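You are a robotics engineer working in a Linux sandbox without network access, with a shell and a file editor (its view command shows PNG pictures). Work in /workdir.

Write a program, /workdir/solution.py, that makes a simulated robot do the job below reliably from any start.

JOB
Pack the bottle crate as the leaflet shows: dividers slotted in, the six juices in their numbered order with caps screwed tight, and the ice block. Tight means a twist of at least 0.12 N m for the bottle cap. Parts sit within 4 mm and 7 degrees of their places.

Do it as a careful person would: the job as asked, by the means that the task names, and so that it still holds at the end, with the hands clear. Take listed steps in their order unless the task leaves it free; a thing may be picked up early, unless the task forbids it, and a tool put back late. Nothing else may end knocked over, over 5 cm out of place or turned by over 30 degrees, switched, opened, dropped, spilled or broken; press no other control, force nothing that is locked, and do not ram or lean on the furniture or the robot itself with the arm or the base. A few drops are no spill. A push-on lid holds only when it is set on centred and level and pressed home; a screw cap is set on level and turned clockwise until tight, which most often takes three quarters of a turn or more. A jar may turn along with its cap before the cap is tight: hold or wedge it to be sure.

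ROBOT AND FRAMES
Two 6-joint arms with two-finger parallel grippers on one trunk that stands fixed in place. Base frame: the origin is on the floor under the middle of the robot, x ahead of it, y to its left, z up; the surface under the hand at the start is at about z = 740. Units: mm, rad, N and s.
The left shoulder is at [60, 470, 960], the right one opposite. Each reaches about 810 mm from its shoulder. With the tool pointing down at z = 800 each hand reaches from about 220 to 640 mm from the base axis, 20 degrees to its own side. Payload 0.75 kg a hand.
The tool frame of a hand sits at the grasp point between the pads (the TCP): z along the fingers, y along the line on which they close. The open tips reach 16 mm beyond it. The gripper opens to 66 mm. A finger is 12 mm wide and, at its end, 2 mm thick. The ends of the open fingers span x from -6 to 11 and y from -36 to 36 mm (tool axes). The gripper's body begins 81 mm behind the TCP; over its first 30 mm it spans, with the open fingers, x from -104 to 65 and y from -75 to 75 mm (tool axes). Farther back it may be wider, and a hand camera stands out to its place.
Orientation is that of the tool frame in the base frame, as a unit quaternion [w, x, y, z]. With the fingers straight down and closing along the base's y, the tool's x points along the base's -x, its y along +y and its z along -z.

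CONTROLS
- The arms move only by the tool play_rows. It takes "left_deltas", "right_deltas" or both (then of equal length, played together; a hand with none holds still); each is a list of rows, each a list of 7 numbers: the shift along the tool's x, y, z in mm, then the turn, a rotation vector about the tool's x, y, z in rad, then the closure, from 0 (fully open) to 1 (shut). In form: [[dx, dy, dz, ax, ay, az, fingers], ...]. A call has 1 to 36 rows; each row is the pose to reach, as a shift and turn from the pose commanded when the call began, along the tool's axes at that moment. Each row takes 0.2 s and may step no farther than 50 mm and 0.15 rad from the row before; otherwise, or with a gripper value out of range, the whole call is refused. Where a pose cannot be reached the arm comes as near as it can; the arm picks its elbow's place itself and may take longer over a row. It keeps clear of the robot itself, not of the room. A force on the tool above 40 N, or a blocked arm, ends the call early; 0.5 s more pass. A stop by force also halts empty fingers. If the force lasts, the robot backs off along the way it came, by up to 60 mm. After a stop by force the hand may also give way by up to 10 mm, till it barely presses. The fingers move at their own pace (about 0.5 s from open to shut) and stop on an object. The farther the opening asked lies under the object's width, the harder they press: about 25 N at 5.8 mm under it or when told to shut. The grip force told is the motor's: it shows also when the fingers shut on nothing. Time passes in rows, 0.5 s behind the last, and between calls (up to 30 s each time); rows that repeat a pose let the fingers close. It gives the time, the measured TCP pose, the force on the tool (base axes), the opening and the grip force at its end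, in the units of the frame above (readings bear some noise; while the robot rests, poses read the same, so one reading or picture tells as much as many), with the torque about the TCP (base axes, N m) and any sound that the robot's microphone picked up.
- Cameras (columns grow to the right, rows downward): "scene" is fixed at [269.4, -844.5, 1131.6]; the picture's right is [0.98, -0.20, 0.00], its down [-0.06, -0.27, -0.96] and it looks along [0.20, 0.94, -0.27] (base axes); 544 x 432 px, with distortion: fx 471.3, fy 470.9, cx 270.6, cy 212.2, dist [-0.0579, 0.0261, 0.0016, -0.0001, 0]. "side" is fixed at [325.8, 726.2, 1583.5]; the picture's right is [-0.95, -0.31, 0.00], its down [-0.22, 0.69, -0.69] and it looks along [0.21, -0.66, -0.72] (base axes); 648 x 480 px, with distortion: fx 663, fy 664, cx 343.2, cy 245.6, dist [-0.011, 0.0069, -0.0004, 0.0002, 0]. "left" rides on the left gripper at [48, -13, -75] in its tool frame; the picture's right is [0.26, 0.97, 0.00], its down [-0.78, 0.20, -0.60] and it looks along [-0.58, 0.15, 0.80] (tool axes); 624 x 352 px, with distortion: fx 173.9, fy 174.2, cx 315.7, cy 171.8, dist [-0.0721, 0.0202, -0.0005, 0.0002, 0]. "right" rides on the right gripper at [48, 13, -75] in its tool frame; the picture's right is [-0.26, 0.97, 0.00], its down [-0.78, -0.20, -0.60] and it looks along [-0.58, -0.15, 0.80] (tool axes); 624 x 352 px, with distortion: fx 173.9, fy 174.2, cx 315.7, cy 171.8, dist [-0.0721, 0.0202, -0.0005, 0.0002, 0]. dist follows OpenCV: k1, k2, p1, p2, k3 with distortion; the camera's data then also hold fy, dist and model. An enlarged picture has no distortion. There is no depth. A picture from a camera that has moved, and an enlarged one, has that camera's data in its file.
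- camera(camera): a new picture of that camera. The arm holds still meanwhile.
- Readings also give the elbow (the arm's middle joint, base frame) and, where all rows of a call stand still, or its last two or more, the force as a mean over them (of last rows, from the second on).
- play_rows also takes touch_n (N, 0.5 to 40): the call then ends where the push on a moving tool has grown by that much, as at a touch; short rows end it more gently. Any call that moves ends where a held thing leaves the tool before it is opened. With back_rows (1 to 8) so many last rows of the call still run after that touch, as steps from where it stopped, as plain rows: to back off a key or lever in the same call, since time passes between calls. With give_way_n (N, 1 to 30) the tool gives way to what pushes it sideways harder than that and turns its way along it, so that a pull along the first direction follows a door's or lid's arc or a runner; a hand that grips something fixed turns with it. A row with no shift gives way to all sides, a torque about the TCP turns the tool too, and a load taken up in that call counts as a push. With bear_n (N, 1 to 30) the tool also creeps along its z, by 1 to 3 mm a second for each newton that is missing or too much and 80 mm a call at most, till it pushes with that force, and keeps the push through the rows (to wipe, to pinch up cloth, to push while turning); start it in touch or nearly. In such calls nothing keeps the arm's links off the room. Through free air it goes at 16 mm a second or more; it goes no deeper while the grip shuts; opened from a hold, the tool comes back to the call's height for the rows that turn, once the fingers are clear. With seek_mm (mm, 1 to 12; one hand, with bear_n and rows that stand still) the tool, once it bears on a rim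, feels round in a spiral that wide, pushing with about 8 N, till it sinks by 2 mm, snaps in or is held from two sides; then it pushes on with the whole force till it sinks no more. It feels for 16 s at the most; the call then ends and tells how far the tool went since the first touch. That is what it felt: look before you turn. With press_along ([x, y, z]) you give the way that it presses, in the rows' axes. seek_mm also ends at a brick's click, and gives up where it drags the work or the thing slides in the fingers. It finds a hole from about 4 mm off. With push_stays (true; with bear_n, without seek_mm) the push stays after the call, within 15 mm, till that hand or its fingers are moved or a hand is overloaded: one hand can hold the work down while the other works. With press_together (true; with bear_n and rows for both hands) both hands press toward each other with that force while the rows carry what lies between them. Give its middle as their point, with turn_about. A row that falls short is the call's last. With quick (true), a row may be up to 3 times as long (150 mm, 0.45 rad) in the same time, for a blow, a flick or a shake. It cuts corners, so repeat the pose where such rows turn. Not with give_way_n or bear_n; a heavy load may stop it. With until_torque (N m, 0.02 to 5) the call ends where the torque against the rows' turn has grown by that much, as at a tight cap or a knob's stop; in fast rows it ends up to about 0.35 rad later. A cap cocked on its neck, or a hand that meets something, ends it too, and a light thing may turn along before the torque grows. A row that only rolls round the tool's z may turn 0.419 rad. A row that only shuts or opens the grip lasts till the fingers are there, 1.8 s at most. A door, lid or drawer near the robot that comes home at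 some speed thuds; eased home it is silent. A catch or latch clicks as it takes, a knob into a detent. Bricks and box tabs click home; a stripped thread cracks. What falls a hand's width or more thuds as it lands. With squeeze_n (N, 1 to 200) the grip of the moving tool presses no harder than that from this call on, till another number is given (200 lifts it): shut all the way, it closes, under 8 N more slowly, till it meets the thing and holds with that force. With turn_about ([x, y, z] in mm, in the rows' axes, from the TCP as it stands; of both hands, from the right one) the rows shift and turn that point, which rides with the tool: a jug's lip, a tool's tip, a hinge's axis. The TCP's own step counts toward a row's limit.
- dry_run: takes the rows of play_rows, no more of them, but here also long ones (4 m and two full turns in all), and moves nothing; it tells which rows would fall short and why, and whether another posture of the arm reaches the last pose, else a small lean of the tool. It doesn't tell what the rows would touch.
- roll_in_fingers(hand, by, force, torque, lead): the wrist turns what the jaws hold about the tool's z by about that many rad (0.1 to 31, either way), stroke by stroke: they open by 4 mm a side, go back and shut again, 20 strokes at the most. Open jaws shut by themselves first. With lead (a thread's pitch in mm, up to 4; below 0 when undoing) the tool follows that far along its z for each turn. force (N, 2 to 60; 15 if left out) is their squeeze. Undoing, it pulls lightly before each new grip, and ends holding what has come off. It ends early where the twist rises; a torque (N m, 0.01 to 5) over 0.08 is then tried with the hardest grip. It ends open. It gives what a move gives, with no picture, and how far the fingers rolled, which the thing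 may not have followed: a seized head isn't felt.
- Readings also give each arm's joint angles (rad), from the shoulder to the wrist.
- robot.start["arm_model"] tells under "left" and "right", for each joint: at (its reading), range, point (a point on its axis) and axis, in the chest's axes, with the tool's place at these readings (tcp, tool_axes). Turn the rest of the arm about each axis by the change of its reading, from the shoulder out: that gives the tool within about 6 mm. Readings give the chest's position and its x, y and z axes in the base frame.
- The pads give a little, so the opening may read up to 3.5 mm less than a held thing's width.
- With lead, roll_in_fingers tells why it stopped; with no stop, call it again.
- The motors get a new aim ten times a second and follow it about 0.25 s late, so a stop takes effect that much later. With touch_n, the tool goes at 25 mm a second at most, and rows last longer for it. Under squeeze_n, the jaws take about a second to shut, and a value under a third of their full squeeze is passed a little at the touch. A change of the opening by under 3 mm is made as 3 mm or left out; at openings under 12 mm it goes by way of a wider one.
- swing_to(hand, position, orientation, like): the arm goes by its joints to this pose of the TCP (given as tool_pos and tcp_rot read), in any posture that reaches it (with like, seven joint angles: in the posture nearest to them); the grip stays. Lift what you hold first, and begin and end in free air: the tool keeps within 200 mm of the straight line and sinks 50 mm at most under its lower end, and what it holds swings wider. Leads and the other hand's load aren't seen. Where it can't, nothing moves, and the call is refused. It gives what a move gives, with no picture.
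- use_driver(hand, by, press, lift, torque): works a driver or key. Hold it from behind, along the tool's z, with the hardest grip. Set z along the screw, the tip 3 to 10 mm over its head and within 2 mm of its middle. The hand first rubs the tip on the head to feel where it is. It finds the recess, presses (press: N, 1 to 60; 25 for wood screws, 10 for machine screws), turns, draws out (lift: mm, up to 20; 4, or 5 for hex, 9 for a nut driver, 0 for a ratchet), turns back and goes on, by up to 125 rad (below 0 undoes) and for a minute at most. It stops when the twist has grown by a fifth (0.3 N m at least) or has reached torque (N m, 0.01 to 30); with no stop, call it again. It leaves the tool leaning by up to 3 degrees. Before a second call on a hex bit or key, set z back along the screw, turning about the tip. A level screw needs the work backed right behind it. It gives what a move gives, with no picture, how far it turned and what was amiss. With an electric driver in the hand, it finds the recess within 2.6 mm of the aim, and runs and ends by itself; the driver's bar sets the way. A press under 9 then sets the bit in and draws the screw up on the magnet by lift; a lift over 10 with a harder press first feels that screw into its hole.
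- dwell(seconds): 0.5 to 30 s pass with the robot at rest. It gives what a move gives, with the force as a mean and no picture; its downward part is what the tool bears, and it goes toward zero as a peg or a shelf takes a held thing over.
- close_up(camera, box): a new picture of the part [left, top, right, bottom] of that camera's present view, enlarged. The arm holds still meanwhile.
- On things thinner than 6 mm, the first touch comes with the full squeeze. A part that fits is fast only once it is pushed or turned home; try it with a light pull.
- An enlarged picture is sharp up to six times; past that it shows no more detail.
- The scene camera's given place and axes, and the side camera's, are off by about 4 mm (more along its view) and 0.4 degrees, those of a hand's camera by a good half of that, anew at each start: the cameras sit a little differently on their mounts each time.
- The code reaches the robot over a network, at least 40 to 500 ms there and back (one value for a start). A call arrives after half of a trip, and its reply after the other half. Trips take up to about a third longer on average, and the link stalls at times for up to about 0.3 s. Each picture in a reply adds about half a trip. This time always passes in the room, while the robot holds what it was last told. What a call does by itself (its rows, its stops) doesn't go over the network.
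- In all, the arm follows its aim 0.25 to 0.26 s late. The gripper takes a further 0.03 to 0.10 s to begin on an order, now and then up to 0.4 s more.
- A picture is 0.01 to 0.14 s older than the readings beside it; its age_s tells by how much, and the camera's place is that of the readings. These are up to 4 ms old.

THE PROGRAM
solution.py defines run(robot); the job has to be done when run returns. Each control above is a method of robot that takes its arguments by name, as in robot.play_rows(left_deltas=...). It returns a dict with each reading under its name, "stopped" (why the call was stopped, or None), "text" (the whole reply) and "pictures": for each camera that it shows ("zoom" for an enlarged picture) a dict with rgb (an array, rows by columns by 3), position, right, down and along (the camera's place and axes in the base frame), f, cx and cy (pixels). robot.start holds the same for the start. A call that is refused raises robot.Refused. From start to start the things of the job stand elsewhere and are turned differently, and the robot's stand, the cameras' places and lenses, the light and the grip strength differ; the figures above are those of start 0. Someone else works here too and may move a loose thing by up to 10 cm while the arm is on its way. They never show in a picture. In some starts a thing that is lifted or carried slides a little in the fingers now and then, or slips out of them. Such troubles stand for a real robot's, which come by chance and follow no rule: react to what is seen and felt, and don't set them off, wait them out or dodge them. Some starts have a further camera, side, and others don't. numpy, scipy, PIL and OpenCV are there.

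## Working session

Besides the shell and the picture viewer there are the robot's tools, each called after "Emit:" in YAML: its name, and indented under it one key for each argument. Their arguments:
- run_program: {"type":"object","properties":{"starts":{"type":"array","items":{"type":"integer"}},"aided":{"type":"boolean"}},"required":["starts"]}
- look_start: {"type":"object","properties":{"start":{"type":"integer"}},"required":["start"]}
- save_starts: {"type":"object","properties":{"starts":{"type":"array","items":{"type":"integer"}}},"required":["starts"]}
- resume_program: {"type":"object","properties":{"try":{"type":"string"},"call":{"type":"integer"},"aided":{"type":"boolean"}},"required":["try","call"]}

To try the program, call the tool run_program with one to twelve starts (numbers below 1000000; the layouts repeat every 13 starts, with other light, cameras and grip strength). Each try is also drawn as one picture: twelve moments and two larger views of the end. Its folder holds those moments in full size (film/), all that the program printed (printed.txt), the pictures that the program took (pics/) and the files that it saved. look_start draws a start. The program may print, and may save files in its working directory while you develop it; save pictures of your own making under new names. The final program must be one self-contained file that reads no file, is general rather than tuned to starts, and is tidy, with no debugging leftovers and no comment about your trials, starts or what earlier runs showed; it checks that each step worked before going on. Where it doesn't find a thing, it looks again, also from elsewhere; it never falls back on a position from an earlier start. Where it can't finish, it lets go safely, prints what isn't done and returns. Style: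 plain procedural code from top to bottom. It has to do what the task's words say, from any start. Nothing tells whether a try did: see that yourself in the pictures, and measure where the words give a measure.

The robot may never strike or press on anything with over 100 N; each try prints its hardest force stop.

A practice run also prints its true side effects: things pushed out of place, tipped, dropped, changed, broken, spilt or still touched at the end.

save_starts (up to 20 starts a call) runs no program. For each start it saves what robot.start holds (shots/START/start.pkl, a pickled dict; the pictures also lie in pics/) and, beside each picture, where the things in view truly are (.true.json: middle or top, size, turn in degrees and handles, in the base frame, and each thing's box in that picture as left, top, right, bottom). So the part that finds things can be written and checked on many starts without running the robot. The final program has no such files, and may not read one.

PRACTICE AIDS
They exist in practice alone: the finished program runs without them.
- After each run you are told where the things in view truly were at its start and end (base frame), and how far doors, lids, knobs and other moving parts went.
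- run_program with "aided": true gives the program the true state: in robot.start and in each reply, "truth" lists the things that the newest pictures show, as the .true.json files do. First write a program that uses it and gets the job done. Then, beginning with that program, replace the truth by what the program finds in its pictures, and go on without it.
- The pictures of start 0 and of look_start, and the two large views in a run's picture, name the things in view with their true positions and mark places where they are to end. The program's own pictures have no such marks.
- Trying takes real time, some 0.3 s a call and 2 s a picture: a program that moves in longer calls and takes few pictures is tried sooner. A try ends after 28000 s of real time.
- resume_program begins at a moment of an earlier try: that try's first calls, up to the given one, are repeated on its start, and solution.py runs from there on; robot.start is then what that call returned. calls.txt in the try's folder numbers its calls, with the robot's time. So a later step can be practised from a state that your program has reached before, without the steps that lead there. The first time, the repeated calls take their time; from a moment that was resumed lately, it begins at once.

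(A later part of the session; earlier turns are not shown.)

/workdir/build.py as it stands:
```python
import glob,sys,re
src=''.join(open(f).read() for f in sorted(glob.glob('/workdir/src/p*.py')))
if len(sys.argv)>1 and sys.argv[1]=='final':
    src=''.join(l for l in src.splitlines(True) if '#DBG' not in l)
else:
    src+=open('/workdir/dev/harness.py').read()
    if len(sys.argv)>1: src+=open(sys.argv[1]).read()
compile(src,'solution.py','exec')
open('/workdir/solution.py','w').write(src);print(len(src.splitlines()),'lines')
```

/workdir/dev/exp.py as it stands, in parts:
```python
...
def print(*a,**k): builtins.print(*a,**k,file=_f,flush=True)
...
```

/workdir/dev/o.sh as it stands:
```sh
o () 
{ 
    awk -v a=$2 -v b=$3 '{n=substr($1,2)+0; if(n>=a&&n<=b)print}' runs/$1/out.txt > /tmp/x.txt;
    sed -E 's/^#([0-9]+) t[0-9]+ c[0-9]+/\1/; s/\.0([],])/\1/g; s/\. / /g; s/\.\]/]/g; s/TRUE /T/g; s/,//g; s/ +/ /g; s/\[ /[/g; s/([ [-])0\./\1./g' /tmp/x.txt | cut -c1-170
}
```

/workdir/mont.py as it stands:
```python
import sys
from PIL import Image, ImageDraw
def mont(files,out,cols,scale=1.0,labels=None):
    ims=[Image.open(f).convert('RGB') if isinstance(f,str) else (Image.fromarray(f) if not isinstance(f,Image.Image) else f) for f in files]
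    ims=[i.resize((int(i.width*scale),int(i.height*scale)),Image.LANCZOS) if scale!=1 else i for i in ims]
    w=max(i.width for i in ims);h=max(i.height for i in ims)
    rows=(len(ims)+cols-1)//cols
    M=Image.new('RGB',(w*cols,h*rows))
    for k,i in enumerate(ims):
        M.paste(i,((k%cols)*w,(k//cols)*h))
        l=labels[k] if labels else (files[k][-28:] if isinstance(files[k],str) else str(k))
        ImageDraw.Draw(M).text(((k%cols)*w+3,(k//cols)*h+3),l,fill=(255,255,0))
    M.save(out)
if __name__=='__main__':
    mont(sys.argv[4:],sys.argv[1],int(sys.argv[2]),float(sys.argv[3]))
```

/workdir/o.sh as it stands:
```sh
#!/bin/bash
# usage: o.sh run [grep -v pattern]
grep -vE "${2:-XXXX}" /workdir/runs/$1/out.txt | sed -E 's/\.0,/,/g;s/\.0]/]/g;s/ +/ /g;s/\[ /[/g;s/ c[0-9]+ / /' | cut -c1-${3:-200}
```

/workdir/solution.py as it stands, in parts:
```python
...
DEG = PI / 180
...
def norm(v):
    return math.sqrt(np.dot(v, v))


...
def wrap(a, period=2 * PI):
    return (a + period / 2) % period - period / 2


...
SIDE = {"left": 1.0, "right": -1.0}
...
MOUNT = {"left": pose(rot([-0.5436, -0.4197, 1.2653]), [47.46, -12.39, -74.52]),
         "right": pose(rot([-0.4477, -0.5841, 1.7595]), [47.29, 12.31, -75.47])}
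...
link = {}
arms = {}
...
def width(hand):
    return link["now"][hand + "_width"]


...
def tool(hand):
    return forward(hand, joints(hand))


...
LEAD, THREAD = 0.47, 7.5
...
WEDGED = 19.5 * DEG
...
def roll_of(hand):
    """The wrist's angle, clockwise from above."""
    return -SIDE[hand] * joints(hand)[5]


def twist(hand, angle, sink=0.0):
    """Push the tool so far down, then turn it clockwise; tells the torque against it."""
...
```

Emit:
run_program:
  starts: [104,105,106,109]

```text
start 104: the program ran to its end; ended at 1605 s after 957 calls; force stops 0; side effects: none; picture: runs/053_start104/film.png
truly, at the start (base frame, mm): bottle crate middle [534.0, 115.0, 773.0], turned -81.0 degrees; long divider middle [673.0, -109.0, 775.0], turned -97.0 degrees; short divider middle [601.0, -100.0, 775.0], turned -97.0 degrees; short divider middle [637.0, -104.0, 775.0], turned -97.0 degrees; ice block middle [375.0, 202.0, 784.0], turned 69.0 degrees; juice bottle middle [460.0, 304.0, 804.0], turned -113.0 degrees; juice bottle middle [659.0, 149.0, 804.0], turned -120.0 degrees; juice bottle middle [662.0, 376.0, 804.0], turned 92.0 degrees; juice bottle middle [623.0, 304.0, 804.0], turned -6.0 degrees; juice bottle middle [303.0, 249.0, 804.0], turned -87.0 degrees; juice bottle middle [552.0, 287.0, 804.0], turned -13.0 degrees; bottle cap middle [452.0, -168.0, 748.0], turned -1.0 degrees; bottle cap middle [372.0, -19.0, 748.0], turned 37.0 degrees; bottle cap middle [361.0, 62.0, 748.0], turned 12.0 degrees; bottle cap middle [678.0, -262.0, 748.0], turned -79.0 degrees; bottle cap middle [536.0, -217.0, 748.0], turned 158.0 degrees
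truly, at the end (base frame, mm): bottle crate middle [344.0, -38.0, 773.0], turned -65.0 degrees; long divider middle [338.0, -23.0, 775.0], turned -65.0 degrees; short divider middle [349.0, -50.0, 775.0], turned -155.0 degrees; short divider middle [326.0, 3.0, 775.0], turned -155.0 degrees; ice block middle [380.0, -116.0, 790.0], turned 25.0 degrees; juice bottle middle [288.0, 14.0, 810.0], turned -155.0 degrees; juice bottle middle [313.0, -34.0, 810.0], turned -163.0 degrees; juice bottle middle [335.0, -88.0, 810.0], turned 25.0 degrees; juice bottle middle [339.0, 38.0, 810.0], turned -65.0 degrees; juice bottle middle [365.0, -13.0, 810.0], turned -65.0 degrees; juice bottle middle [387.0, -62.0, 810.0], turned -64.0 degrees; bottle cap middle [387.0, -62.0, 869.0], turned 41.0 degrees; bottle cap middle [339.0, 38.0, 869.0], turned 104.0 degrees; bottle cap middle [335.0, -88.0, 869.0], turned 68.0 degrees; bottle cap middle [313.0, -34.0, 869.0], turned 10.0 degrees; bottle cap middle [288.0, 14.0, 869.0], turned -104.0 degrees
Setback: the cap 6 is not where it was last seen.
Setback: the bottle 3 was held up.
The crate is packed.

start 105: the program ran to its end; ended at 1358 s after 909 calls; force stops 0; side effects: none; picture: runs/053_start105/film.png
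truly, at the start (base frame, mm): bottle crate middle [387.0, -65.0, 773.0], turned 174.0 degrees; long divider middle [654.0, -290.0, 775.0], turned -99.0 degrees; short divider middle [583.0, -279.0, 775.0], turned -99.0 degrees; short divider middle [618.0, -284.0, 775.0], turned -99.0 degrees; ice block middle [581.0, -64.0, 784.0], turned -1.0 degrees; juice bottle middle [609.0, 224.0, 804.0], turned 17.0 degrees; juice bottle middle [645.0, -149.0, 804.0], turned 95.0 degrees; juice bottle middle [418.0, 128.0, 804.0], turned -145.0 degrees; juice bottle middle [639.0, 42.0, 804.0], turned 119.0 degrees; juice bottle middle [592.0, 143.0, 804.0], turned 53.0 degrees; juice bottle middle [331.0, 217.0, 804.0], turned -93.0 degrees; bottle cap middle [522.0, -212.0, 748.0], turned -10.0 degrees; bottle cap middle [458.0, -228.0, 748.0], turned -30.0 degrees; bottle cap middle [516.0, -295.0, 748.0], turned -20.0 degrees; bottle cap middle [539.0, 21.0, 748.0], turned -82.0 degrees; bottle cap middle [277.0, -227.0, 748.0], turned 27.0 degrees
truly, at the end (base frame, mm): bottle crate middle [350.0, -58.0, 773.0], turned 172.0 degrees; long divider middle [366.0, -60.0, 775.0], turned 172.0 degrees; short divider middle [338.0, -56.0, 775.0], turned -98.0 degrees; short divider middle [394.0, -64.0, 775.0], turned -98.0 degrees; ice block middle [266.0, -45.0, 790.0], turned 83.0 degrees; juice bottle middle [426.0, -39.0, 810.0], turned -4.0 degrees; juice bottle middle [368.0, -31.0, 810.0], turned 81.0 degrees; juice bottle middle [312.0, -24.0, 810.0], turned 173.0 degrees; juice bottle middle [418.0, -94.0, 810.0], turned 173.0 degrees; juice bottle middle [362.0, -87.0, 810.0], turned -9.0 degrees; juice bottle middle [305.0, -79.0, 810.0], turned -98.0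 degrees; bottle cap middle [305.0, -79.0, 869.0], turned 79.0 degrees; bottle cap middle [418.0, -94.0, 869.0], turned 47.0 degrees; bottle cap middle [362.0, -87.0, 869.0], turned 62.0 degrees; bottle cap middle [312.0, -24.0, 869.0], turned 11.0 degrees; bottle cap middle [426.0, -39.0, 869.0], turned 97.0 degrees
Setback: the ice was held up.
The crate is packed.

start 106: the program ran to its end; ended at 1442 s after 880 calls; force stops 0; side effects: none; picture: runs/053_start106/film.png
truly, at the start (base frame, mm): bottle crate middle [536.0, -14.0, 773.0], turned -95.0 degrees; long divider middle [697.0, -311.0, 775.0], turned -85.0 degrees; short divider middle [626.0, -318.0, 775.0], turned -85.0 degrees; short divider middle [662.0, -314.0, 775.0], turned -85.0 degrees; ice block middle [643.0, -13.0, 784.0], turned 93.0 degrees; juice bottle middle [398.0, 60.0, 804.0], turned -39.0 degrees; juice bottle middle [452.0, 237.0, 804.0], turned -104.0 degrees; juice bottle middle [272.0, 223.0, 804.0], turned -147.0 degrees; juice bottle middle [670.0, 170.0, 804.0], turned -76.0 degrees; juice bottle middle [550.0, 174.0, 804.0], turned 97.0 degrees; juice bottle middle [667.0, 91.0, 804.0], turned 104.0 degrees; bottle cap middle [507.0, -185.0, 748.0], turned -84.0 degrees; bottle cap middle [339.0, -266.0, 748.0], turned 26.0 degrees; bottle cap middle [423.0, -181.0, 748.0], turned -77.0 degrees; bottle cap middle [315.0, -148.0, 748.0], turned -50.0 degrees; bottle cap middle [362.0, -77.0, 748.0], turned -27.0 degrees
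truly, at the end (base frame, mm): bottle crate middle [327.0, -59.0, 773.0], turned -82.0 degrees; long divider middle [324.0, -43.0, 775.0], turned -82.0 degrees; short divider middle [328.0, -70.0, 775.0], turned -172.0 degrees; short divider middle [320.0, -16.0, 775.0], turned -172.0 degrees; ice block middle [340.0, -141.0, 790.0], turned 8.0 degrees; juice bottle middle [288.0, 10.0, 810.0], turned -81.0 degrees; juice bottle middle [297.0, -47.0, 810.0], turned -173.0 degrees; juice bottle middle [305.0, -101.0, 810.0], turned -171.0 degrees; juice bottle middle [343.0, 15.0, 810.0], turned -82.0 degrees; juice bottle middle [353.0, -39.0, 810.0], turned 100.0 degrees; juice bottle middle [361.0, -93.0, 810.0], turned 97.0 degrees; bottle cap middle [343.0, 15.0, 869.0], turned -7.0 degrees; bottle cap middle [305.0, -101.0, 869.0], turned 99.0 degrees; bottle cap middle [288.0, 10.0, 869.0], turned 83.0 degrees; bottle cap middle [297.0, -47.0, 869.0], turned 14.0 degrees; bottle cap middle [361.0, -93.0, 869.0], turned 50.0 degrees
The crate is packed.

start 109: the program ran to its end; ended at 1265 s after 846 calls; force stops 0; side effects: none; picture: runs/053_start109/film.png
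truly, at the start (base frame, mm): bottle crate middle [522.0, 42.0, 773.0], turned -92.0 degrees; long divider middle [661.0, -187.0, 775.0], turned -89.0 degrees; short divider middle [589.0, -188.0, 775.0], turned -89.0 degrees; short divider middle [625.0, -187.0, 775.0], turned -89.0 degrees; ice block middle [672.0, -39.0, 784.0], turned 173.0 degrees; juice bottle middle [720.0, 348.0, 804.0], turned 112.0 degrees; juice bottle middle [569.0, 281.0, 804.0], turned -80.0 degrees; juice bottle middle [367.0, 150.0, 804.0], turned -117.0 degrees; juice bottle middle [475.0, 275.0, 804.0], turned 83.0 degrees; juice bottle middle [401.0, 50.0, 804.0], turned 61.0 degrees; juice bottle middle [375.0, 235.0, 804.0], turned -98.0 degrees; bottle cap middle [515.0, -135.0, 748.0], turned -8.0 degrees; bottle cap middle [528.0, -197.0, 748.0], turned 126.0 degrees; bottle cap middle [330.0, 19.0, 748.0], turned 86.0 degrees; bottle cap middle [249.0, -192.0, 748.0], turned -15.0 degrees; bottle cap middle [464.0, -258.0, 748.0], turned 132.0 degrees
truly, at the end (base frame, mm): bottle crate middle [351.0, -40.0, 773.0], turned -78.0 degrees; long divider middle [349.0, -24.0, 775.0], turned -78.0 degrees; short divider middle [354.0, -52.0, 775.0], turned -168.0 degrees; short divider middle [342.0, 3.0, 775.0], turned -168.0 degrees; ice block middle [370.0, -124.0, 790.0], turned -168.0 degrees; juice bottle middle [308.0, 23.0, 810.0], turned 102.0 degrees; juice bottle middle [323.0, -31.0, 810.0], turned -79.0 degrees; juice bottle middle [334.0, -86.0, 810.0], turned -167.0 degrees; juice bottle middle [363.0, 35.0, 810.0], turned 103.0 degrees; juice bottle middle [378.0, -19.0, 810.0], turned 12.0 degrees; juice bottle middle [389.0, -73.0, 810.0], turned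 -78.0 degrees; bottle cap middle [323.0, -31.0, 869.0], turned 68.0 degrees; bottle cap middle [308.0, 23.0, 869.0], turned -139.0 degrees; bottle cap middle [363.0, 35.0, 869.0], turned -42.0 degrees; bottle cap middle [334.0, -86.0, 869.0], turned -67.0 degrees; bottle cap middle [389.0, -73.0, 869.0], turned -148.0 degrees
The crate is packed.
```

```bash
cd /workdir; cat dev/yaws3.py; grep -h " capped " runs/04[5-9]*/out.txt runs/05[01]*/out.txt | grep -v start72 | python3 -c "
import sys,re
rows=[]
for l in sys.stdin:
    m=re.findall(r'y(-?[\d.]+) t[\d.]+ err \[(.*?)\] (-?[\d.]+)',l)
    h=l.split('capped bottle')[1].split()
    if len(m)==3:
        ty=(float(m[1][0])-float(m[2][0])+45)%90-45; my=ty+float(m[1][2])-float(m[2][2])
        rows.append((round(ty),round(my,1),h[1],h[4]))
rows.sort(); print(len(rows)); print(' '.join('%d:%s(%s,%s)'%r for r in rows))
"; ls runs/053_start104; ls runs/053_start104/pics | wc -l
```

```text
import re,sys,glob
for d in sorted(sum([glob.glob('/workdir/runs/%s_*'%a) for a in sys.argv[1:]],[])):
    out=[]
    for l in open(d+'/out.txt'):
        m=re.findall(r'TRUE \[([^\]]*)\] y(-?[\d.]+) t(\d+) err \[([^\]]*)\] (-?[\d.]+)',l)
        if ' held cap' in l: on=m
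        if ' tight ' in l: turned=l.split()[4]
        if ' capped ' in l and len(m)==3 and len(on)==2:
            w=lambda a:(a+45)%90-45
            true=w(float(m[1][1])-float(m[2][1]))
            ok=all(sum(float(x)**2 for x in k[3].split())<150 for k in (on[0],m[0]))
            rel=((float(on[0][1])-float(on[1][1]))-(float(m[0][1])-float(m[1][1])))%360
            if ok: out.append('b%s %2.0f %s %3.0f |'%(l.split()[5],true,turned[:3],rel))
    print(d[-7:],' '.join(out))
137
-8:-6.5(2,0.81) -8:-1.0(2,0.74) -6:-8.8(2,0.73) -5:5.2(2,0.73) -3:-6.3(2,0.72) -3:-1.6(2,0.71) -2:-9.2(2,0.71) -2:-7.6(2,0.74) -2:-4.5(2,0.65) -2:-1.2(2,0.81) -2:1.1(2,0.77) -1:-8.7(2,0.69) -1:-4.5(2,0.69) -1:-4.0(2,0.61) -1:-3.8(2,0.70) -1:-3.1(2,0.78) -1:-2.4(2,0.79) -1:-2.4(2,0.87) -1:-2.1(2,0.80) -1:-1.7(2,0.73) -1:-1.6(2,0.76) -1:-1.2(2,0.82) -1:-0.8(2,0.74) -1:-0.6(2,0.79) -1:0.3(2,0.73) -1:0.6(2,0.66) -1:1.0(2,0.70) -1:1.1(2,0.82) -1:1.3(2,0.70) -1:1.5(2,0.79) -1:1.6(2,0.67) -1:1.9(2,0.80) -1:2.0(2,0.72) -1:2.2(2,0.78) -1:4.0(2,0.68) -1:4.3(2,0.79) -1:5.1(2,0.78) 0:-8.6(2,0.65) 0:-8.0(2,0.76) 0:-7.9(2,0.65) 0:-5.6(2,0.71) 0:-5.3(2,0.71) 0:-4.3(2,0.75) 0:-2.6(2,0.76) 0:-2.4(2,0.68) 0:-2.2(2,0.74) 0:-2.1(2,0.75) 0:-2.1(2,0.76) 0:-1.9(2,0.76) 0:-1.8(2,0.76) 0:-1.8(2,0.82) 0:-1.5(2,0.59) 0:-1.4(2,0.72) 0:-1.4(2,0.80) 0:-1.4(2,0.82) 0:-1.3(2,0.75) 0:-1.2(2,0.75) 0:-1.1(2,0.74) 0:-1.1(2,0.76) 0:-1.0(2,0.77) 0:-0.9(2,0.68) 0:-0.6(2,0.73) 0:-0.4(2,0.82) 0:-0.3(2,0.77) 0:-0.2(2,0.72) 0:0.0(2,0.71) 0:0.0(2,0.78) 0:0.1(2,0.78) 0:0.2(2,0.73) 0:0.6(2,0.75) 0:0.6(2,0.80) 0:0.7(2,0.69) 0:0.8(2,0.71) 0:0.9(2,0.75) 0:0.9(2,0.84) 0:1.0(2,0.85) 0:1.1(2,0.71) 0:1.2(2,0.72) 0:1.7(2,0.75) 0:1.7(2,0.78) 0:1.8(2,0.73) 0:2.8(2,0.75) 0:2.8(2,0.78) 0:3.1(2,0.67) 0:3.2(2,0.65) 0:3.2(2,0.71) 0:3.5(2,0.72) 0:4.5(2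,0.78) 0:4.7(2,0.77) 0:4.9(2,0.79) 0:5.4(2,0.75) 0:5.5(2,0.79) 0:5.7(2,0.66) 0:7.5(2,0.65) 0:8.6(2,0.66) 0:14.5(2,0.51) 1:-9.0(2,0.67) 1:-6.3(2,0.74) 1:-5.4(2,0.82) 1:-2.5(2,0.85) 1:-2.4(2,0.72) 1:-2.1(2,0.68) 1:-1.7(2,0.75) 1:-1.7(2,0.81) 1:-1.3(2,0.74) 1:-1.0(2,0.82) 1:-0.4(2,0.70) 1:-0.3(2,0.77) 1:0.0(2,0.77) 1:0.0(2,0.82) 1:0.1(2,0.61) 1:1.2(2,0.73) 1:1.7(2,0.75) 1:1.8(2,0.70) 1:2.3(2,0.73) 1:2.6(2,0.69) 1:3.6(2,0.75) 1:3.8(2,0.80) 1:4.0(2,0.76) 1:4.1(2,0.68) 1:4.1(2,0.76) 1:4.6(2,0.70) 1:4.7(2,0.73) 1:4.9(2,0.73) 1:5.3(2,0.69) 1:6.5(2,0.71) 1:7.8(2,0.73) 2:-5.6(2,0.67) 2:-0.9(2,0.70) 2:-0.1(2,0.83) 2:0.1(2,0.82) 2:2.3(2,0.76) 2:3.9(2,0.76) 2:4.1(2,0.76) 3:-8.5(2,0.74) 3:3.4(2,0.79) 3:5.6(2,0.76)
calls.txt
film
film.png
pics
printed.txt
solution.py
476
```

```bash
cd /workdir; grep -h " straighten " runs/049*/out.txt runs/05[01]*/out.txt | sed 's/.*straighten//' | tr '\n' ' '; echo; grep -h " tight " runs/051*/out.txt | cut -c1-150 | head -24; ls runs/053_start104/pics | tail -5; cat runs/053_start104/pics/$(ls runs/053_start104/pics | grep json | tail -1); sed -n 880,900p runs/053_start104/calls.txt
```

```text
 [0.12, -0.03, -0.03]  [0.19, -0.01, 0.01]  [0.24, -0.04, -0.01]  [0.19, -0.02, -0.07]  [0.2, -0.03, -0.01]  [0.14, -0.07, -0.04]  [0.22, -0.04, -0.04]  [0.15, -0.04, -0.07]  [0.24, -0.04, -0.12]  [0.22, -0.02, -0.05]  [0.22, -0.06, -0.08]  [0.23, -0.04, -0.03]  [0.23, -0.02, -0.06]  [0.14, -0.04, 0.01]  [0.24, -0.03, -0.05]  [0.13, -0.09, -0.13]  [0.23, -0.02, -0.04]  [0.22, -0.02, -0.01]  [0.15, -0.01, -0.06]  [0.22, -0.03, -0.06]  [0.18, -0.01, 0.02]  [0.18, -0.03, -0.05]  [0.09, -0.07, -0.07]  [0.1, -0.02, -0.1]  [0.24, -0.02, -0.04]  [0.24, 0.01, -0.01]  [0.22, -0.06, -0.05]  [0.18, -0.03, -0.04]  [0.24, -0.04, -0.02]  [0.17, -0.02, -0.03]  [0.18, 0.01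, -0.01]  [0.26, -0.01, -0.01]  [0.28, 0.01, -0.08]  [0.24, -0.02, -0.03]  [0.17, -0.04, -0.01]  [0.28, -0.04, -0.01]  [0.15, -0.08, -0.05]  [0.13, -0.03, -0.02]  [0.16, -0.04, -0.06]  [0.22, -0.07, -0.05]  [0.19, -0.04, -0.03]  [0.22, -0.03, -0.06]  [0.13, -0.07, -0.03]  [0.15, -0.03, 0.04]  [0.12, -0.09, -0.05]  [0.2, -0.04, -0.03]  [0.17, -0.02, -0.02]  [0.22, -0.0, 0.0]  [0.18, -0.05, -0.04]  [0.09, -0.05, -0.03]  [0.23, 0.01, -0.01]  [0.28, -0.05, -0.11]  [0.17, -0.04, -0.01]  [0.18, -0.0, -0.04]  [0.18, -0.06, -0.08]  [0.18, -0.05, -0.07]  [0.21, -0.04, -0.02]  [0.08, -0.02, -0.01]  [0.17, -0.01, -0.02]  [0.2, -0.06, -0.03]  [0.25, -0.04, -0.07]  [0.25, -0.01, 0.03]  [0.23, -0.0, -0.0]  [0.17, -0.02, -0.01] 
#540 t854 c165 tight 8.50 [0.0, 0.02, 0.02, 0.06, 0.08, 0.04, 0.06, 0.01, 0.05, 0.09, 0.14, 0.12, 0.36] z 880.10 [0.1, -3.8, 3.6]
#595 t936 c174 tight 8.20 [0.0, 0.01, 0.04, 0.04, 0.06, 0.04, 0.05, 0.03, 0.07, 0.11, 0.21, 0.29] z 880.83 [-0.8, -1.1, 5.6]
#658 t1035 c184 tight 8.30 [0.0, 0.04, 0.06, 0.03, 0.07, 0.06, 0.07, 0.04, 0.06, 0.09, 0.25, 0.24, 0.29] z 877.63 [2.1, 1.4, 5.2]
#718 t1135 c197 tight 8.40 [0.0, 0.01, 0.01, 0.05, 0.05, 0.05, 0.05, 0.03, 0.02, 0.08, 0.16, 0.23, 0.22, 0.32] z 882.36 [-0.6, -0.2, -0.1]
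#793 t1250 c209 tight 8.40 [0.0, 0.06, 0.02, 0.04, 0.03, 0.04, 0.06, 0.02, 0.06, 0.1, 0.2, 0.2, 0.19, 0.22] z 876.47 [3.7, 5.4, 5.5]
#864 t1359 c221 tight 8.30 [0.0, 0.04, 0.04, 0.03, 0.05, 0.07, 0.02, 0.04, 0.04, 0.11, 0.22, 0.2, 0.33] z 880.31 [-4.3, -12.2, 0.4]
#611 t881 c200 tight 8.40 [0.0, 0.05, 0.03, 0.05, 0.07, 0.04, 0.08, 0.06, 0.05, 0.07, 0.2, 0.24, 0.23, 0.36] z 878.86 [1.7, 1.5, 1.1]
#670 t956 c211 tight 8.30 [0.0, 0.03, 0.07, 0.07, 0.06, 0.07, 0.03, 0.08, 0.03, 0.14, 0.18, 0.19, 0.24, 0.21, 0.46] z 881.94 [1.9, 2.4, 0.3]
#726 t1028 c220 tight 8.30 [0.0, 0.06, 0.06, 0.05, 0.06, 0.04, 0.06, 0.08, 0.05, 0.11, 0.22, 0.27, 0.34] z 879.82 [-4.1, -6.6, -0.6]
#786 t1108 c231 tight 8.40 [0.0, 0.09, 0.08, 0.04, 0.1, 0.06, 0.05, 0.08, 0.09, 0.12, 0.24, 0.24, 0.28, 0.26] z 878.57 [3.2, 2.8, 3.7]
#843 t1184 c242 tight 8.30 [0.0, 0.05, 0.06, 0.05, 0.04, 0.09, 0.04, 0.09, 0.03, 0.14, 0.19, 0.13, 0.44] z 881.37 [-1.4, -4.4, -1.0]
#918 t1287 c254 tight 8.30 [0.0, 0.06, 0.04, 0.06, 0.03, 0.06, 0.05, 0.09, 0.09, 0.16, 0.16, 0.21, 0.25, 0.27, 0.53] z 877.41 [0.6, -5.4, 3.1]
#483 t710 c153 tight 8.30 [0.0, 0.05, 0.06, 0.04, 0.04, 0.05, 0.06, 0.07, 0.04, 0.12, 0.27, 0.23, 0.43] z 881.94 [2.5, 3.0, -0.5]
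#540 t794 c163 tight 8.30 [0.0, 0.04, 0.01, 0.05, 0.05, 0.03, 0.04, 0.05, 0.03, 0.09, 0.23, 0.26, 0.55] z 882.03 [0.4, -1.6, -0.4]
#590 t865 c171 tight 8.30 [0.0, 0.04, 0.03, 0.04, 0.04, 0.03, 0.04, 0.04, 0.03, 0.12, 0.22, 0.23, 0.33] z 881.42 [-4.9, 7.0, 0.0]
#648 t948 c182 tight 8.30 [0.0, 0.06, 0.06, 0.07, 0.08, 0.04, 0.06, 0.06, 0.07, 0.11, 0.25, 0.26, 0.38] z 880.08 [0.2, -3.1, 1.5]
#702 t1030 c193 tight 8.30 [0.0, 0.06, 0.08, 0.03, 0.04, 0.05, 0.04, 0.03, 0.05, 0.12, 0.25, 0.23, 0.37] z 882.25 [-1.2, -3.1, 0.2]
#774 t1134 c204 tight 8.30 [0.0, 0.05, 0.03, 0.03, 0.05, 0.06, 0.06, 0.03, 0.05, 0.11, 0.22, 0.21, 0.32] z 885.82 [2.6, -6.5, 0.1]
#607 t933 c205 tight 8.40 [0.0, 0.05, 0.06, 0.08, 0.07, 0.05, 0.05, 0.09, 0.09, 0.11, 0.21, 0.23, 0.28, 0.46] z 883.52 [0.2, 0.2, -0.3]
#737 t1138 c242 tight 8.20 [0.0, 0.05, 0.08, 0.06, 0.03, 0.06, 0.06, 0.02, 0.08, 0.15, 0.2, 0.27, 0.24, 0.38] z 881.62 [-1.9, 4.0, 2.8]
#796 t1227 c253 tight 8.30 [0.0, 0.08, 0.03, 0.05, 0.07, 0.06, 0.08, 0.05, 0.06, 0.13, 0.24, 0.22, 0.51] z 880.24 [-1.3, -6.5, -0.5]
#849 t1304 c266 tight 8.20 [0.0, 0.07, 0.07, 0.07, 0.06, 0.06, 0.06, 0.09, 0.1, 0.15, 0.22, 0.26, 0.24, 0.33] z 882.96 [1.5, 2.0, 0.8]
#908 t1394 c280 tight 8.30 [0.0, 0.08, 0.06, 0.05, 0.07, 0.08, 0.09, 0.04, 0.05, 0.13, 0.24, 0.26, 0.43] z 883.42 [3.9, 8.1, -0.8]
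#981 t1516 c293 tight 8.30 [0.0, 0.06, 0.09, 0.08, 0.04, 0.07, 0.04, 0.01, 0.07, 0.12, 0.23, 0.27, 0.43] z 884.48 [-0.7, 0.8, 0.1]
996_zoom.png
997_zoom.json
997_zoom.png
999_zoom.json
999_zoom.png
{"position": [313.5, -129.6, 905.4], "right": [-0.301, 0.949, 0.0935], "down": [0.3147, 0.0062, 0.9492], "along": [0.9002, 0.3152, -0.3004], "f": 233.0, "cx": 237.5, "cy": 244.6, "age_s": 0.02}880 1469.4 s play_rows
881 1470.3 s play_rows
882 1471.5 s play_rows
883 1473.2 s play_rows
884 1474.9 s play_rows
885 1476.2 s play_rows
886 1477.6 s play_rows
887 1478.9 s play_rows
888 1480.1 s play_rows
889 1481.2 s play_rows
890 1482.3 s play_rows
891 1483.4 s play_rows
892 1484.5 s play_rows
893 1485.6 s play_rows
894 1486.8 s play_rows
895 1487.7 s play_rows
896 1489.2 s play_rows
897 1490.3 s play_rows
898 1495.6 s play_rows
899 1495.8 s close_up
900 1496.7 s close_up
```

```bash
cd /workdir; python3 - <<'EOF'
L=[l.split() for l in open('runs/053_start104/calls.txt')]
run=0
for l in L:
    if l[3]=='play_rows': run+=1
    else:
        if run>=18: print(l[0],l[1],run)
        run=0
EOF
ls runs/053_start104/pics | grep png | sort -n | tr '\n' ' ' | tail -c 1500
```

```text
599 1020.6 28
657 1117.3 26
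715 1213.9 29
775 1299.8 30
830 1384.6 31
899 1495.8 28
g 442_zoom.png 443_zoom.png 451_zoom.png 452_zoom.png 454_zoom.png 467_zoom.png 468_zoom.png 471_zoom.png 472_zoom.png 474_zoom.png 475_zoom.png 477_zoom.png 478_zoom.png 487_zoom.png 488_zoom.png 490_zoom.png 503_zoom.png 504_zoom.png 506_zoom.png 507_zoom.png 511_zoom.png 512_zoom.png 515_zoom.png 516_zoom.png 521_zoom.png 523_zoom.png 525_zoom.png 526_zoom.png 535_zoom.png 536_zoom.png 538_zoom.png 551_zoom.png 552_zoom.png 557_zoom.png 558_zoom.png 560_zoom.png 561_zoom.png 566_zoom.png 567_zoom.png 571_zoom.png 572_zoom.png 578_zoom.png 579_zoom.png 584_zoom.png 585_zoom.png 594_zoom.png 595_zoom.png 597_zoom.png 605_zoom.png 606_zoom.png 608_zoom.png 609_zoom.png 618_zoom.png 619_zoom.png 648_zoom.png 649_zoom.png 651_zoom.png 663_zoom.png 664_zoom.png 668_zoom.png 669_zoom.png 679_zoom.png 680_zoom.png 708_zoom.png 709_zoom.png 711_zoom.png 721_zoom.png 722_zoom.png 726_zoom.png 727_zoom.png 736_zoom.png 737_zoom.png 768_zoom.png 769_zoom.png 771_zoom.png 779_zoom.png 780_zoom.png 784_zoom.png 785_zoom.png 787_zoom.png 788_zoom.png 796_zoom.png 797_zoom.png 829_zoom.png 830_zoom.png 832_zoom.png 842_zoom.png 843_zoom.png 852_zoom.png 853_zoom.png 885_zoom.png 886_zoom.png 888_zoom.png 903_zoom.png 910_zoom.png 911_zoom.png 914_zoom.png 915_zoom.png 925_zoom.png 926_zoom.png 956_zoom.png 957_zoom.png 959_zoom.png 968_zoom.png 976_zoom.png 988_zoom.png 989_zoom.png 991_zoom.png 992_zoom.png 996_zoom.png 997_zoom.png 999_zoom.png 1000_zoom.png 1008_zoom.png 1009_zoom.png 
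```

```bash
cd /workdir; P=runs/053_start104/pics; python3 mont.py m.png 3 0.8 $P/{648,649,708,709,768,769,829,830,885,886,956,957}_zoom.png
```

```text
(no output)
```

View /workdir/m.png

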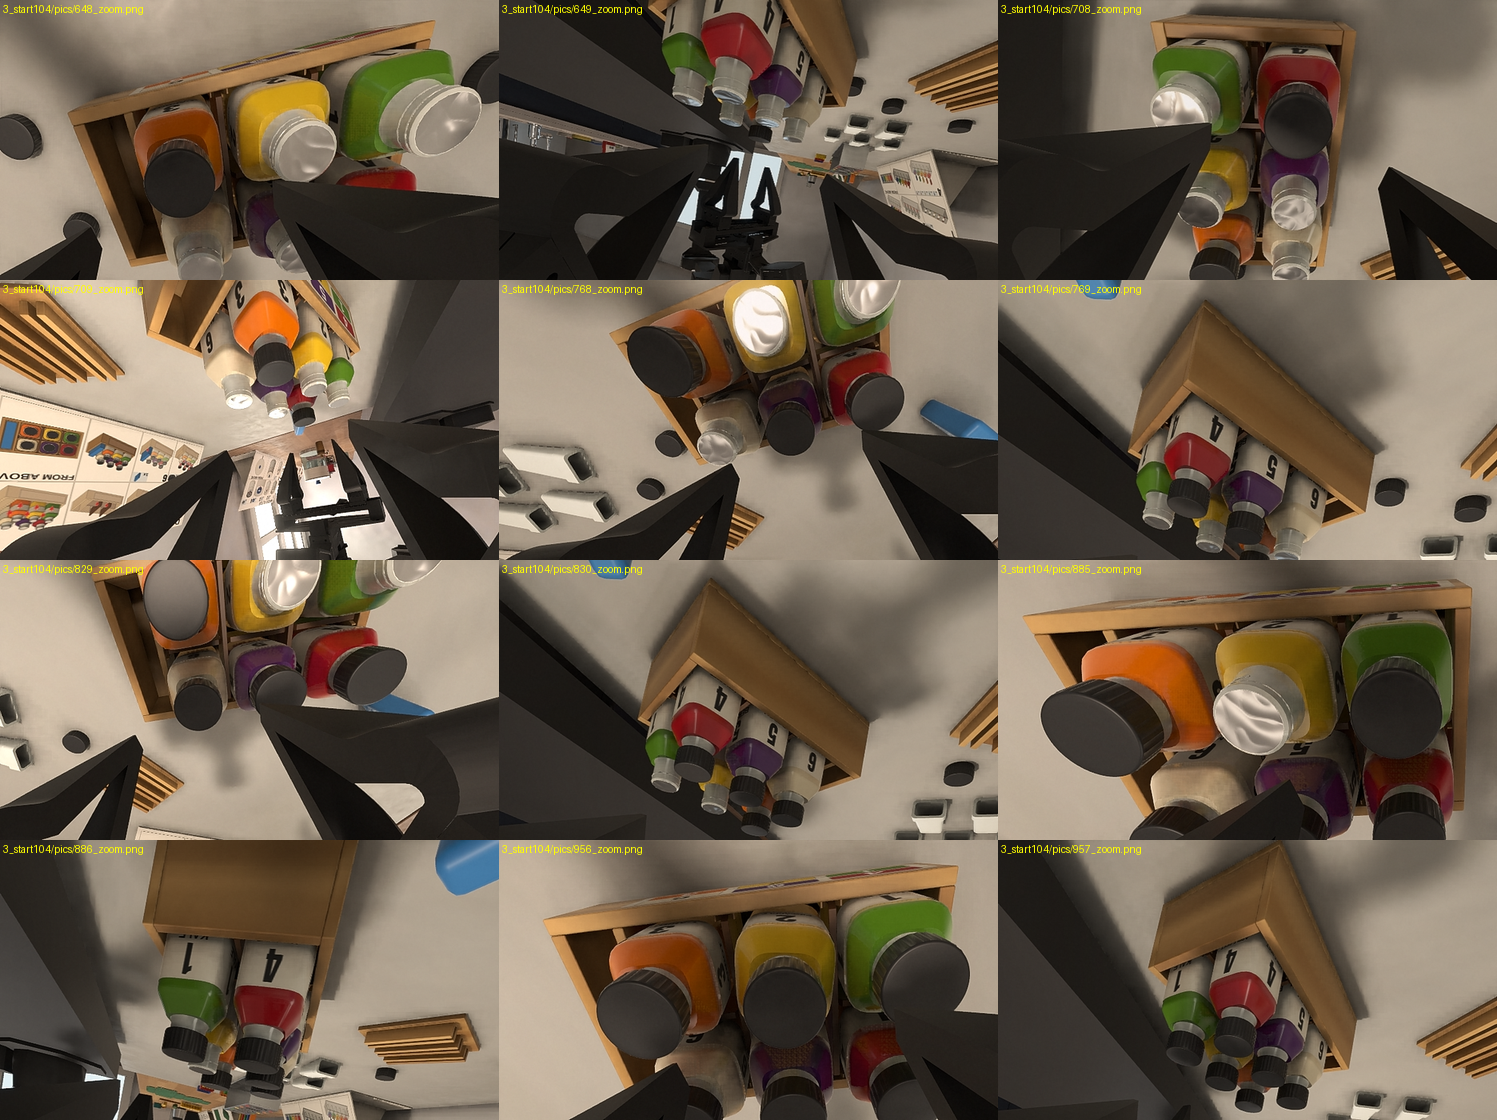

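```bash
cd /workdir; cat runs/048_start54/printed.txt; grep -E " (tight|straighten|capped) " runs/047_start54/out.txt runs/047_start5[237]/out.txt | cut -c1-250 | grep -B2 -E "capped" | python3 -c "
import sys,re
for l in sys.stdin:
    if 'capped' in l:
        m=re.findall(r'y(-?[\d.]+) t',l); print('   yaw',(float(m[1])-float(m[2])+45)%90-45 if len(m)>2 else m)
    elif 'tight' in l: print(l.split('tight')[1][:5], l.split(']')[0][-24:],end=' ')
    elif 'straighten' in l: print(l.split('straighten')[1].strip(),end=' ')
"
```

```text
tight roll 0.0 M 0.46 ([296.0, -48.0, 870.0], -8.0, 0) ([296.0, -48.0, 811.0], 168.0, 0) -81.0
-0.21 -0.30 roll -8.4 M -0.06 ([296.0, -48.0, 870.0], 0.0, 0) ([296.0, -48.0, 811.0], 170.0, 0) -81.0
-0.13 -0.22 roll -16.4 M 0.01 ([297.0, -49.0, 871.0], 8.0, 0) ([296.0, -49.0, 811.0], 178.0, 0) -81.0
0.29 -0.02 roll -1.3 M 0.19 ([296.0, -48.0, 871.0], -7.0, 0) ([296.0, -48.0, 811.0], 169.0, 0) -81.0
-0.21 -0.24 roll -11.5 M 0.02 ([296.0, -48.0, 871.0], 3.0, 0) ([296.0, -48.0, 812.0], 179.0, 0) -81.0
-0.08 -0.26 roll -16.1 M -0.01 ([297.0, -48.0, 871.0], 8.0, 0) ([297.0, -48.0, 812.0], -176.0, 0) -81.0
0.29 0.01 roll -1.4 M 0.24 ([295.0, -48.0, 871.0], -7.0, 0) ([296.0, -48.0, 812.0], 169.0, 0) -81.0
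-0.05 -0.25 roll -2.3 M 0.0 ([295.0, -48.0, 871.0], -6.0, 0) ([295.0, -48.0, 812.0], 170.0, 0) -81.0
-0.05 -0.26 roll -5.2 M -0.01 ([296.0, -48.0, 871.0], -3.0, 0) ([296.0, -48.0, 812.0], 173.0, 0) -81.0
-0.05 -0.23 roll -8.3 M 0.0 ([296.0, -48.0, 871.0], 0.0, 0) ([296.0, -48.0, 812.0], 176.0, 0) -81.0
-0.05 -0.22 roll -11.3 M 0.0 ([297.0, -48.0, 871.0], 3.0, 0) ([297.0, -48.0, 812.0], 179.0, 0) -81.0
-0.05 -0.21 roll -13.9 M 0.06 ([297.0, -48.0, 872.0], 6.0, 0) ([297.0, -48.0, 812.0], -179.0, 0) -81.0
-0.05 -0.21 roll -17.1 M 0.01 ([297.0, -48.0, 872.0], 9.0, 0) ([297.0, -48.0, 812.0], -175.0, 0) -81.0
-0.05 -0.26 roll -19.5 M -0.01 ([297.0, -49.0, 872.0], 11.0, 0) ([297.0, -49.0, 812.0], -173.0, 0) -81.0
-0.05 -0.23 roll -22.7 M -0.01 ([297.0, -49.0, 872.0], 14.0, 0) ([297.0, -49.0, 813.0], -170.0, 0) -81.0
 8.30 , 0.11, 0.21, 0.26, 0.49 [-0.01, 0.02]    yaw -6.0
 8.30 , 0.18, 0.25, 0.25, 0.44 [0.0, -0.04]    yaw -1.0
 8.30 07, 0.1, 0.2, 0.22, 0.31 [0.0, 0.01]    yaw 0.0
 8.20 , 0.18, 0.26, 0.25, 0.33 [0.0, -0.01]    yaw 1.0
 8.30 , 0.07, 0.23, 0.21, 0.41 [-0.03, -0.05]    yaw 2.0
 8.20 , 0.07, 0.12, 0.24, 0.36 [-0.01, -0.05]    yaw 3.0
 8.40 , 0.13, 0.16, 0.25, 0.28 [-0.02, -0.05]    yaw 1.0
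 8.30 04, 0.12, 0.2, 0.26, 0.4 [-0.04, -0.07]    yaw 0.0
 8.40 , 0.22, 0.24, 0.27, 0.37 [-0.05, -0.03]    yaw -8.0
 8.30 , 0.11, 0.24, 0.25, 0.51 [-0.09, -0.11]    yaw -1.0
 8.30 , 0.09, 0.19, 0.22, 0.36 [-0.01, -0.04]    yaw 0.0
 8.30 , 0.09, 0.22, 0.23, 0.31 [-0.05, -0.03]    yaw 0.0
 8.30 , 0.09, 0.22, 0.23, 0.33 [-0.02, 0.01]    yaw 1.0
 8.60 , 0.28, 0.17, 0.23, 0.39 [-0.05, -0.04]    yaw -1.0
 8.30 , 0.19, 0.24, 0.25, 0.34 [-0.04, -0.05]    yaw 0.0
 8.60 , 0.19, 0.19, 0.24, 0.36 [-0.01, -0.04]    yaw -8.0
 8.40 , 0.23, 0.23, 0.25, 0.28 [-0.02, -0.01]    yaw 0.0
 8.50 , 0.19, 0.26, 0.25, 0.41 [-0.06, -0.07]    yaw -1.0
 8.30 , 0.07, 0.24, 0.25, 0.29 [0.01, -0.01]    yaw 1.0
 8.40 , 0.23, 0.23, 0.24, 0.38 [0.02, 0.0]    yaw -1.0
 8.20 , 0.21, 0.24, 0.24, 0.35 [-0.01, -0.07]    yaw 3.0
 8.30 , 0.11, 0.21, 0.25, 0.41 [0.02, -0.03]    yaw 0.0
 8.30 , 0.12, 0.23, 0.25, 0.48 [-0.1, -0.07]    yaw -1.0
 8.30 , 0.06, 0.21, 0.26, 0.35 [0.01, -0.02]    yaw 0.0
```

```bash
cd /workdir; python3 - <<'EOF'
L=[l.split() for l in open('runs/053_start104/calls.txt')]
for a,b in zip(L[858:901],L[859:902]): print(b[0],b[3],round(float(b[1])-float(a[1]),1),end=' | ')
print()
L=[l.split() for l in open('runs/051_start69/calls.txt')]
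EOF
. dev/o.sh; grep -E "sits|centred|shut cap|tight|straighten|capped" runs/051_start69/out.txt | tail -6 | cut -c1-140; python3 - <<'EOF'
L=[l.split() for l in open('/workdir/runs/051_start69/calls.txt')]
for a,b in zip(L[750:790],L[751:791]): print(b[0],b[3],round(float(b[1])-float(a[1]),1),end=' | ')
EOF
```

```text
860 play_rows 3.0 | 861 play_rows 1.0 | 862 play_rows 1.0 | 863 play_rows 1.3 | 864 play_rows 1.2 | 865 play_rows 1.2 | 866 play_rows 1.1 | 867 play_rows 1.3 | 868 play_rows 5.2 | 869 close_up 0.3 | 870 close_up 0.7 | 871 play_rows 3.0 | 872 play_rows 0.9 | 873 play_rows 1.7 | 874 play_rows 1.8 | 875 play_rows 1.7 | 876 play_rows 1.7 | 877 play_rows 1.1 | 878 play_rows 1.0 | 879 play_rows 2.1 | 880 play_rows 2.1 | 881 play_rows 0.9 | 882 play_rows 1.2 | 883 play_rows 1.7 | 884 play_rows 1.7 | 885 play_rows 1.3 | 886 play_rows 1.4 | 887 play_rows 1.3 | 888 play_rows 1.2 | 889 play_rows 1.1 | 890 play_rows 1.1 | 891 play_rows 1.1 | 892 play_rows 1.1 | 893 play_rows 1.1 | 894 play_rows 1.2 | 895 play_rows 0.9 | 896 play_rows 1.5 | 897 play_rows 1.1 | 898 play_rows 5.3 | 899 close_up 0.2 | 900 close_up 0.9 | 901 play_rows 13.8 | 902 close_up 0.2 | 
#753 t1106 c204 sits [ 1.3  0.4 -2.7] 0.59
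#765 t1123 c204 centred [0.1 0.3 0.6]
#766 t1125 c204 shut cap 6 32.00 32.30
#774 t1134 c204 tight 8.30 [0.0, 0.05, 0.03, 0.03, 0.05, 0.06, 0.06, 0.03, 0.05, 0.11, 0.22, 0.21, 0.32] z 885.82 [2.6, -6.5, 0.1]
#778 t1138 c204 straighten [0.08, -0.02, -0.01]
#784 t1143 c206 capped bottle 3 2 114.75 0.88 0.82 TRUE [286.0, -44.0, 869.0] y111.0 t0 err [-1.5  1.1  1.8] -44.3 TRUE [286.0, -44.0, 810.0
752 close_up 0.0 | 753 close_up 0.3 | 754 play_rows 2.4 | 755 play_rows 0.8 | 756 play_rows 1.6 | 757 play_rows 1.6 | 758 play_rows 1.6 | 759 play_rows 1.6 | 760 play_rows 1.0 | 761 play_rows 0.7 | 762 play_rows 0.8 | 763 play_rows 2.0 | 764 play_rows 2.0 | 765 play_rows 0.7 | 766 play_rows 1.5 | 767 play_rows 1.6 | 768 play_rows 1.6 | 769 play_rows 1.1 | 770 play_rows 1.2 | 771 play_rows 1.2 | 772 play_rows 1.0 | 773 play_rows 0.9 | 774 play_rows 1.0 | 775 play_rows 1.0 | 776 play_rows 1.0 | 777 play_rows 1.0 | 778 play_rows 1.0 | 779 play_rows 1.0 | 780 play_rows 0.7 | 781 play_rows 1.4 | 782 play_rows 1.0 | 783 close_up 0.6 | 784 close_up 0.4 | 785 play_rows 10.0 | 786 play_rows 7.2 | 787 close_up 0.1 | 788 play_rows 1.4 | 789 play_rows 1.4 | 790 play_rows 1.0 | 791 play_rows 1.3 | 
```

```bash
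cd /workdir; cat > dev/xbase.py <<'EOF'
X={}
def setup(robot):
    link.update(robot=robot, now=robot.start, clutter=None)
    for h in SIDE:
        arms[h]=dict(offset=np.zeros(6), mount=MOUNT[h], aim=np.eye(4), aim_known=True, closure=0.0, held=None, grip=None, evidence=np.tile([[10.0, 0, 10], [0, 10, 10]], (6, 1, 1)))
    hand=min(SIDE,key=lambda h:width(h))
    arms[hand].update(aim=tool(hand),closure=1.0)
    X.update(hand=hand,r0=roll_of(hand),robot=robot)
    return hand
def tell(tag):
    hand=X['hand']
    L=X['robot'].close_up(camera=hand,box=[150,60,480,250])['truth']; L=L['things'] if isinstance(L,dict) else L
    p=tool(hand)[:3,3]
    near=lambda nm:min((t for t in L if t['name']==nm),key=lambda t:norm((p-t['centre'])[:2]),default=dict(centre=0,yaw=0,tilt=0))
    c,b,k=near('bottle cap'),near('juice bottle'),near('bottle crate')
    print(tag,'roll %.1f'%((roll_of(hand)-X['r0'])/DEG),'M',link['now'][hand+'_moment'][2],'F',link['now'][hand+'_contact_force'],'rel %.0f'%((b['yaw']-c['yaw'])%360),'yaw %.0f'%wrap(b['yaw']-k['yaw'],90),c['centre'],b['centre'],b['tilt'],k['yaw'])
def tw(a,look=True,sink=0.0):
    twist(X['hand'],a,sink)
    if look: tell('%.2f'%a)
EOF
cat dev/xbase.py > dev/tb.py; cat >> dev/tb.py <<'EOF'
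def dev_run(robot):
    hand=setup(robot)
    tell('start')
    tw(0.3,False,LEAD*0.3); tw(0.3,True,LEAD*0.3)
    for a in (0.3,0.1,0.1): tw(a)
    w=roll_of(hand)
    tw(-WEDGED); tw(w-roll_of(hand)); tw(-0.5*WEDGED-0.04); tw(w-WEDGED-roll_of(hand))
    tw(w-roll_of(hand))
    for _ in range(8): tw(-0.05)
EOF
python3 build.py dev/tb.py; cp solution.py /tmp/x.py
```

```text
2670 lines
```

Emit:
resume_program:
  try: "053_start104"
  call: 884
  aided: true

```text
start 104: the program ran to its end; ended at 1502 s after 36 calls; force stops 0; side effects: day cap3 is still touched; picture: runs/054_start104/film.png
truly, at the start (base frame, mm): bottle crate middle [534.0, 115.0, 773.0], turned -81.0 degrees; long divider middle [673.0, -109.0, 775.0], turned -97.0 degrees; short divider middle [601.0, -100.0, 775.0], turned -97.0 degrees; short divider middle [637.0, -104.0, 775.0], turned -97.0 degrees; ice block middle [375.0, 202.0, 784.0], turned 69.0 degrees; juice bottle middle [460.0, 304.0, 804.0], turned -113.0 degrees; juice bottle middle [659.0, 149.0, 804.0], turned -120.0 degrees; juice bottle middle [662.0, 376.0, 804.0], turned 92.0 degrees; juice bottle middle [623.0, 304.0, 804.0], turned -6.0 degrees; juice bottle middle [303.0, 249.0, 804.0], turned -87.0 degrees; juice bottle middle [552.0, 287.0, 804.0], turned -13.0 degrees; bottle cap middle [452.0, -168.0, 748.0], turned -1.0 degrees; bottle cap middle [372.0, -19.0, 748.0], turned 37.0 degrees; bottle cap middle [361.0, 62.0, 748.0], turned 12.0 degrees; bottle cap middle [678.0, -262.0, 748.0], turned -79.0 degrees; bottle cap middle [536.0, -217.0, 748.0], turned 158.0 degrees
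truly, at the end (base frame, mm): bottle crate middle [344.0, -38.0, 773.0], turned -65.0 degrees; long divider middle [338.0, -23.0, 775.0], turned -65.0 degrees; short divider middle [349.0, -49.0, 775.0], turned -155.0 degrees; short divider middle [326.0, 3.0, 775.0], turned -155.0 degrees; ice block middle [375.0, 202.0, 784.0], turned 69.0 degrees; juice bottle middle [288.0, 14.0, 810.0], turned -155.0 degrees; juice bottle middle [314.0, -35.0, 810.0], turned -148.0 degrees; juice bottle middle [336.0, -87.0, 810.0], turned 24.0 degrees; juice bottle middle [339.0, 39.0, 810.0], turned -65.0 degrees; juice bottle middle [365.0, -12.0, 810.0], turned -65.0 degrees; juice bottle middle [387.0, -62.0, 810.0], turned -64.0 degrees; bottle cap middle [387.0, -62.0, 869.0], turned 41.0 degrees; bottle cap middle [339.0, 39.0, 869.0], turned 104.0 degrees; bottle cap middle [336.0, -87.0, 869.0], turned 68.0 degrees; bottle cap middle [314.0, -34.0, 870.0], turned 32.0 degrees; bottle cap middle [288.0, 14.0, 869.0], turned -104.0 degrees
start roll 0.0 M 0.03 F [-2.6, -4.3, 1.7] rel 116 yaw -17 [312.0, -34.0, 870.0] [312.0, -35.0, 810.0] 1 -65.0
0.30 roll 34.2 M 0.04 F [-0.6, -2.0, 3.7] rel 150 yaw -17 [313.0, -34.0, 870.0] [312.0, -35.0, 810.0] 1 -65.0
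0.30 roll 51.1 M 0.06 F [-0.6, -1.4, 2.5] rel 167 yaw -17 [313.0, -34.0, 870.0] [312.0, -35.0, 810.0] 1 -65.0
0.10 roll 56.2 M 0.16 F [-2.7, -5.0, 0.7] rel 172 yaw -17 [313.0, -34.0, 870.0] [312.0, -35.0, 810.0] 1 -65.0
0.10 roll 62.0 M 0.2 F [-2.0, -2.7, 2.8] rel 178 yaw -17 [313.0, -34.0, 869.0] [312.0, -35.0, 810.0] 1 -65.0
-0.34 roll 44.1 M -0.03 F [-1.2, -2.6, 0.5] rel 177 yaw 0 [314.0, -34.0, 869.0] [314.0, -35.0, 810.0] 0 -65.0
0.31 roll 60.4 M 0.12 F [-2.7, -5.3, 2.9] rel 177 yaw -16 [313.0, -34.0, 869.0] [312.0, -34.0, 810.0] 1 -65.0
-0.21 roll 49.9 M 0.0 F [-0.5, -1.0, 2.1] rel 177 yaw -6 [314.0, -34.0, 869.0] [313.0, -34.0, 810.0] 1 -65.0
-0.13 roll 42.7 M 0.0 F [0.2, -0.5, -0.1] rel 177 yaw 1 [314.0, -34.0, 869.0] [314.0, -34.0, 810.0] 0 -65.0
0.34 roll 60.8 M 0.12 F [-3.3, -5.2, 2.5] rel 180 yaw -14 [313.0, -34.0, 869.0] [312.0, -34.0, 810.0] 1 -65.0
-0.05 roll 59.0 M 0.01 F [-1.2, -2.8, 1.6] rel 180 yaw -12 [313.0, -34.0, 870.0] [313.0, -34.0, 810.0] 1 -65.0
-0.05 roll 56.2 M -0.02 F [-0.5, 0.0, 1.5] rel 179 yaw -10 [314.0, -34.0, 869.0] [313.0, -35.0, 810.0] 1 -65.0
-0.05 roll 53.0 M -0.01 F [-1.9, -4.5, 0.5] rel 179 yaw -7 [314.0, -34.0, 870.0] [314.0, -35.0, 810.0] 1 -65.0
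-0.05 roll 50.6 M -0.01 F [-1.4, -2.3, -0.1] rel 180 yaw -4 [314.0, -34.0, 869.0] [314.0, -35.0, 810.0] 1 -65.0
-0.05 roll 47.6 M -0.03 F [-0.6, -2.4, 1.0] rel 180 yaw -1 [315.0, -34.0, 869.0] [314.0, -35.0, 810.0] 1 -65.0
-0.05 roll 44.8 M -0.01 F [-1.1, -3.2, 0.5] rel 180 yaw 2 [315.0, -34.0, 869.0] [314.0, -35.0, 810.0] 0 -65.0
-0.05 roll 42.1 M -0.03 F [-2.4, -5.1, 2.3] rel 179 yaw 4 [315.0, -34.0, 869.0] [314.0, -35.0, 810.0] 1 -65.0
-0.05 roll 39.6 M -0.07 F [-2.9, -4.4, 3.7] rel 179 yaw 6 [314.0, -34.0, 870.0] [314.0, -35.0, 810.0] 1 -65.0
```

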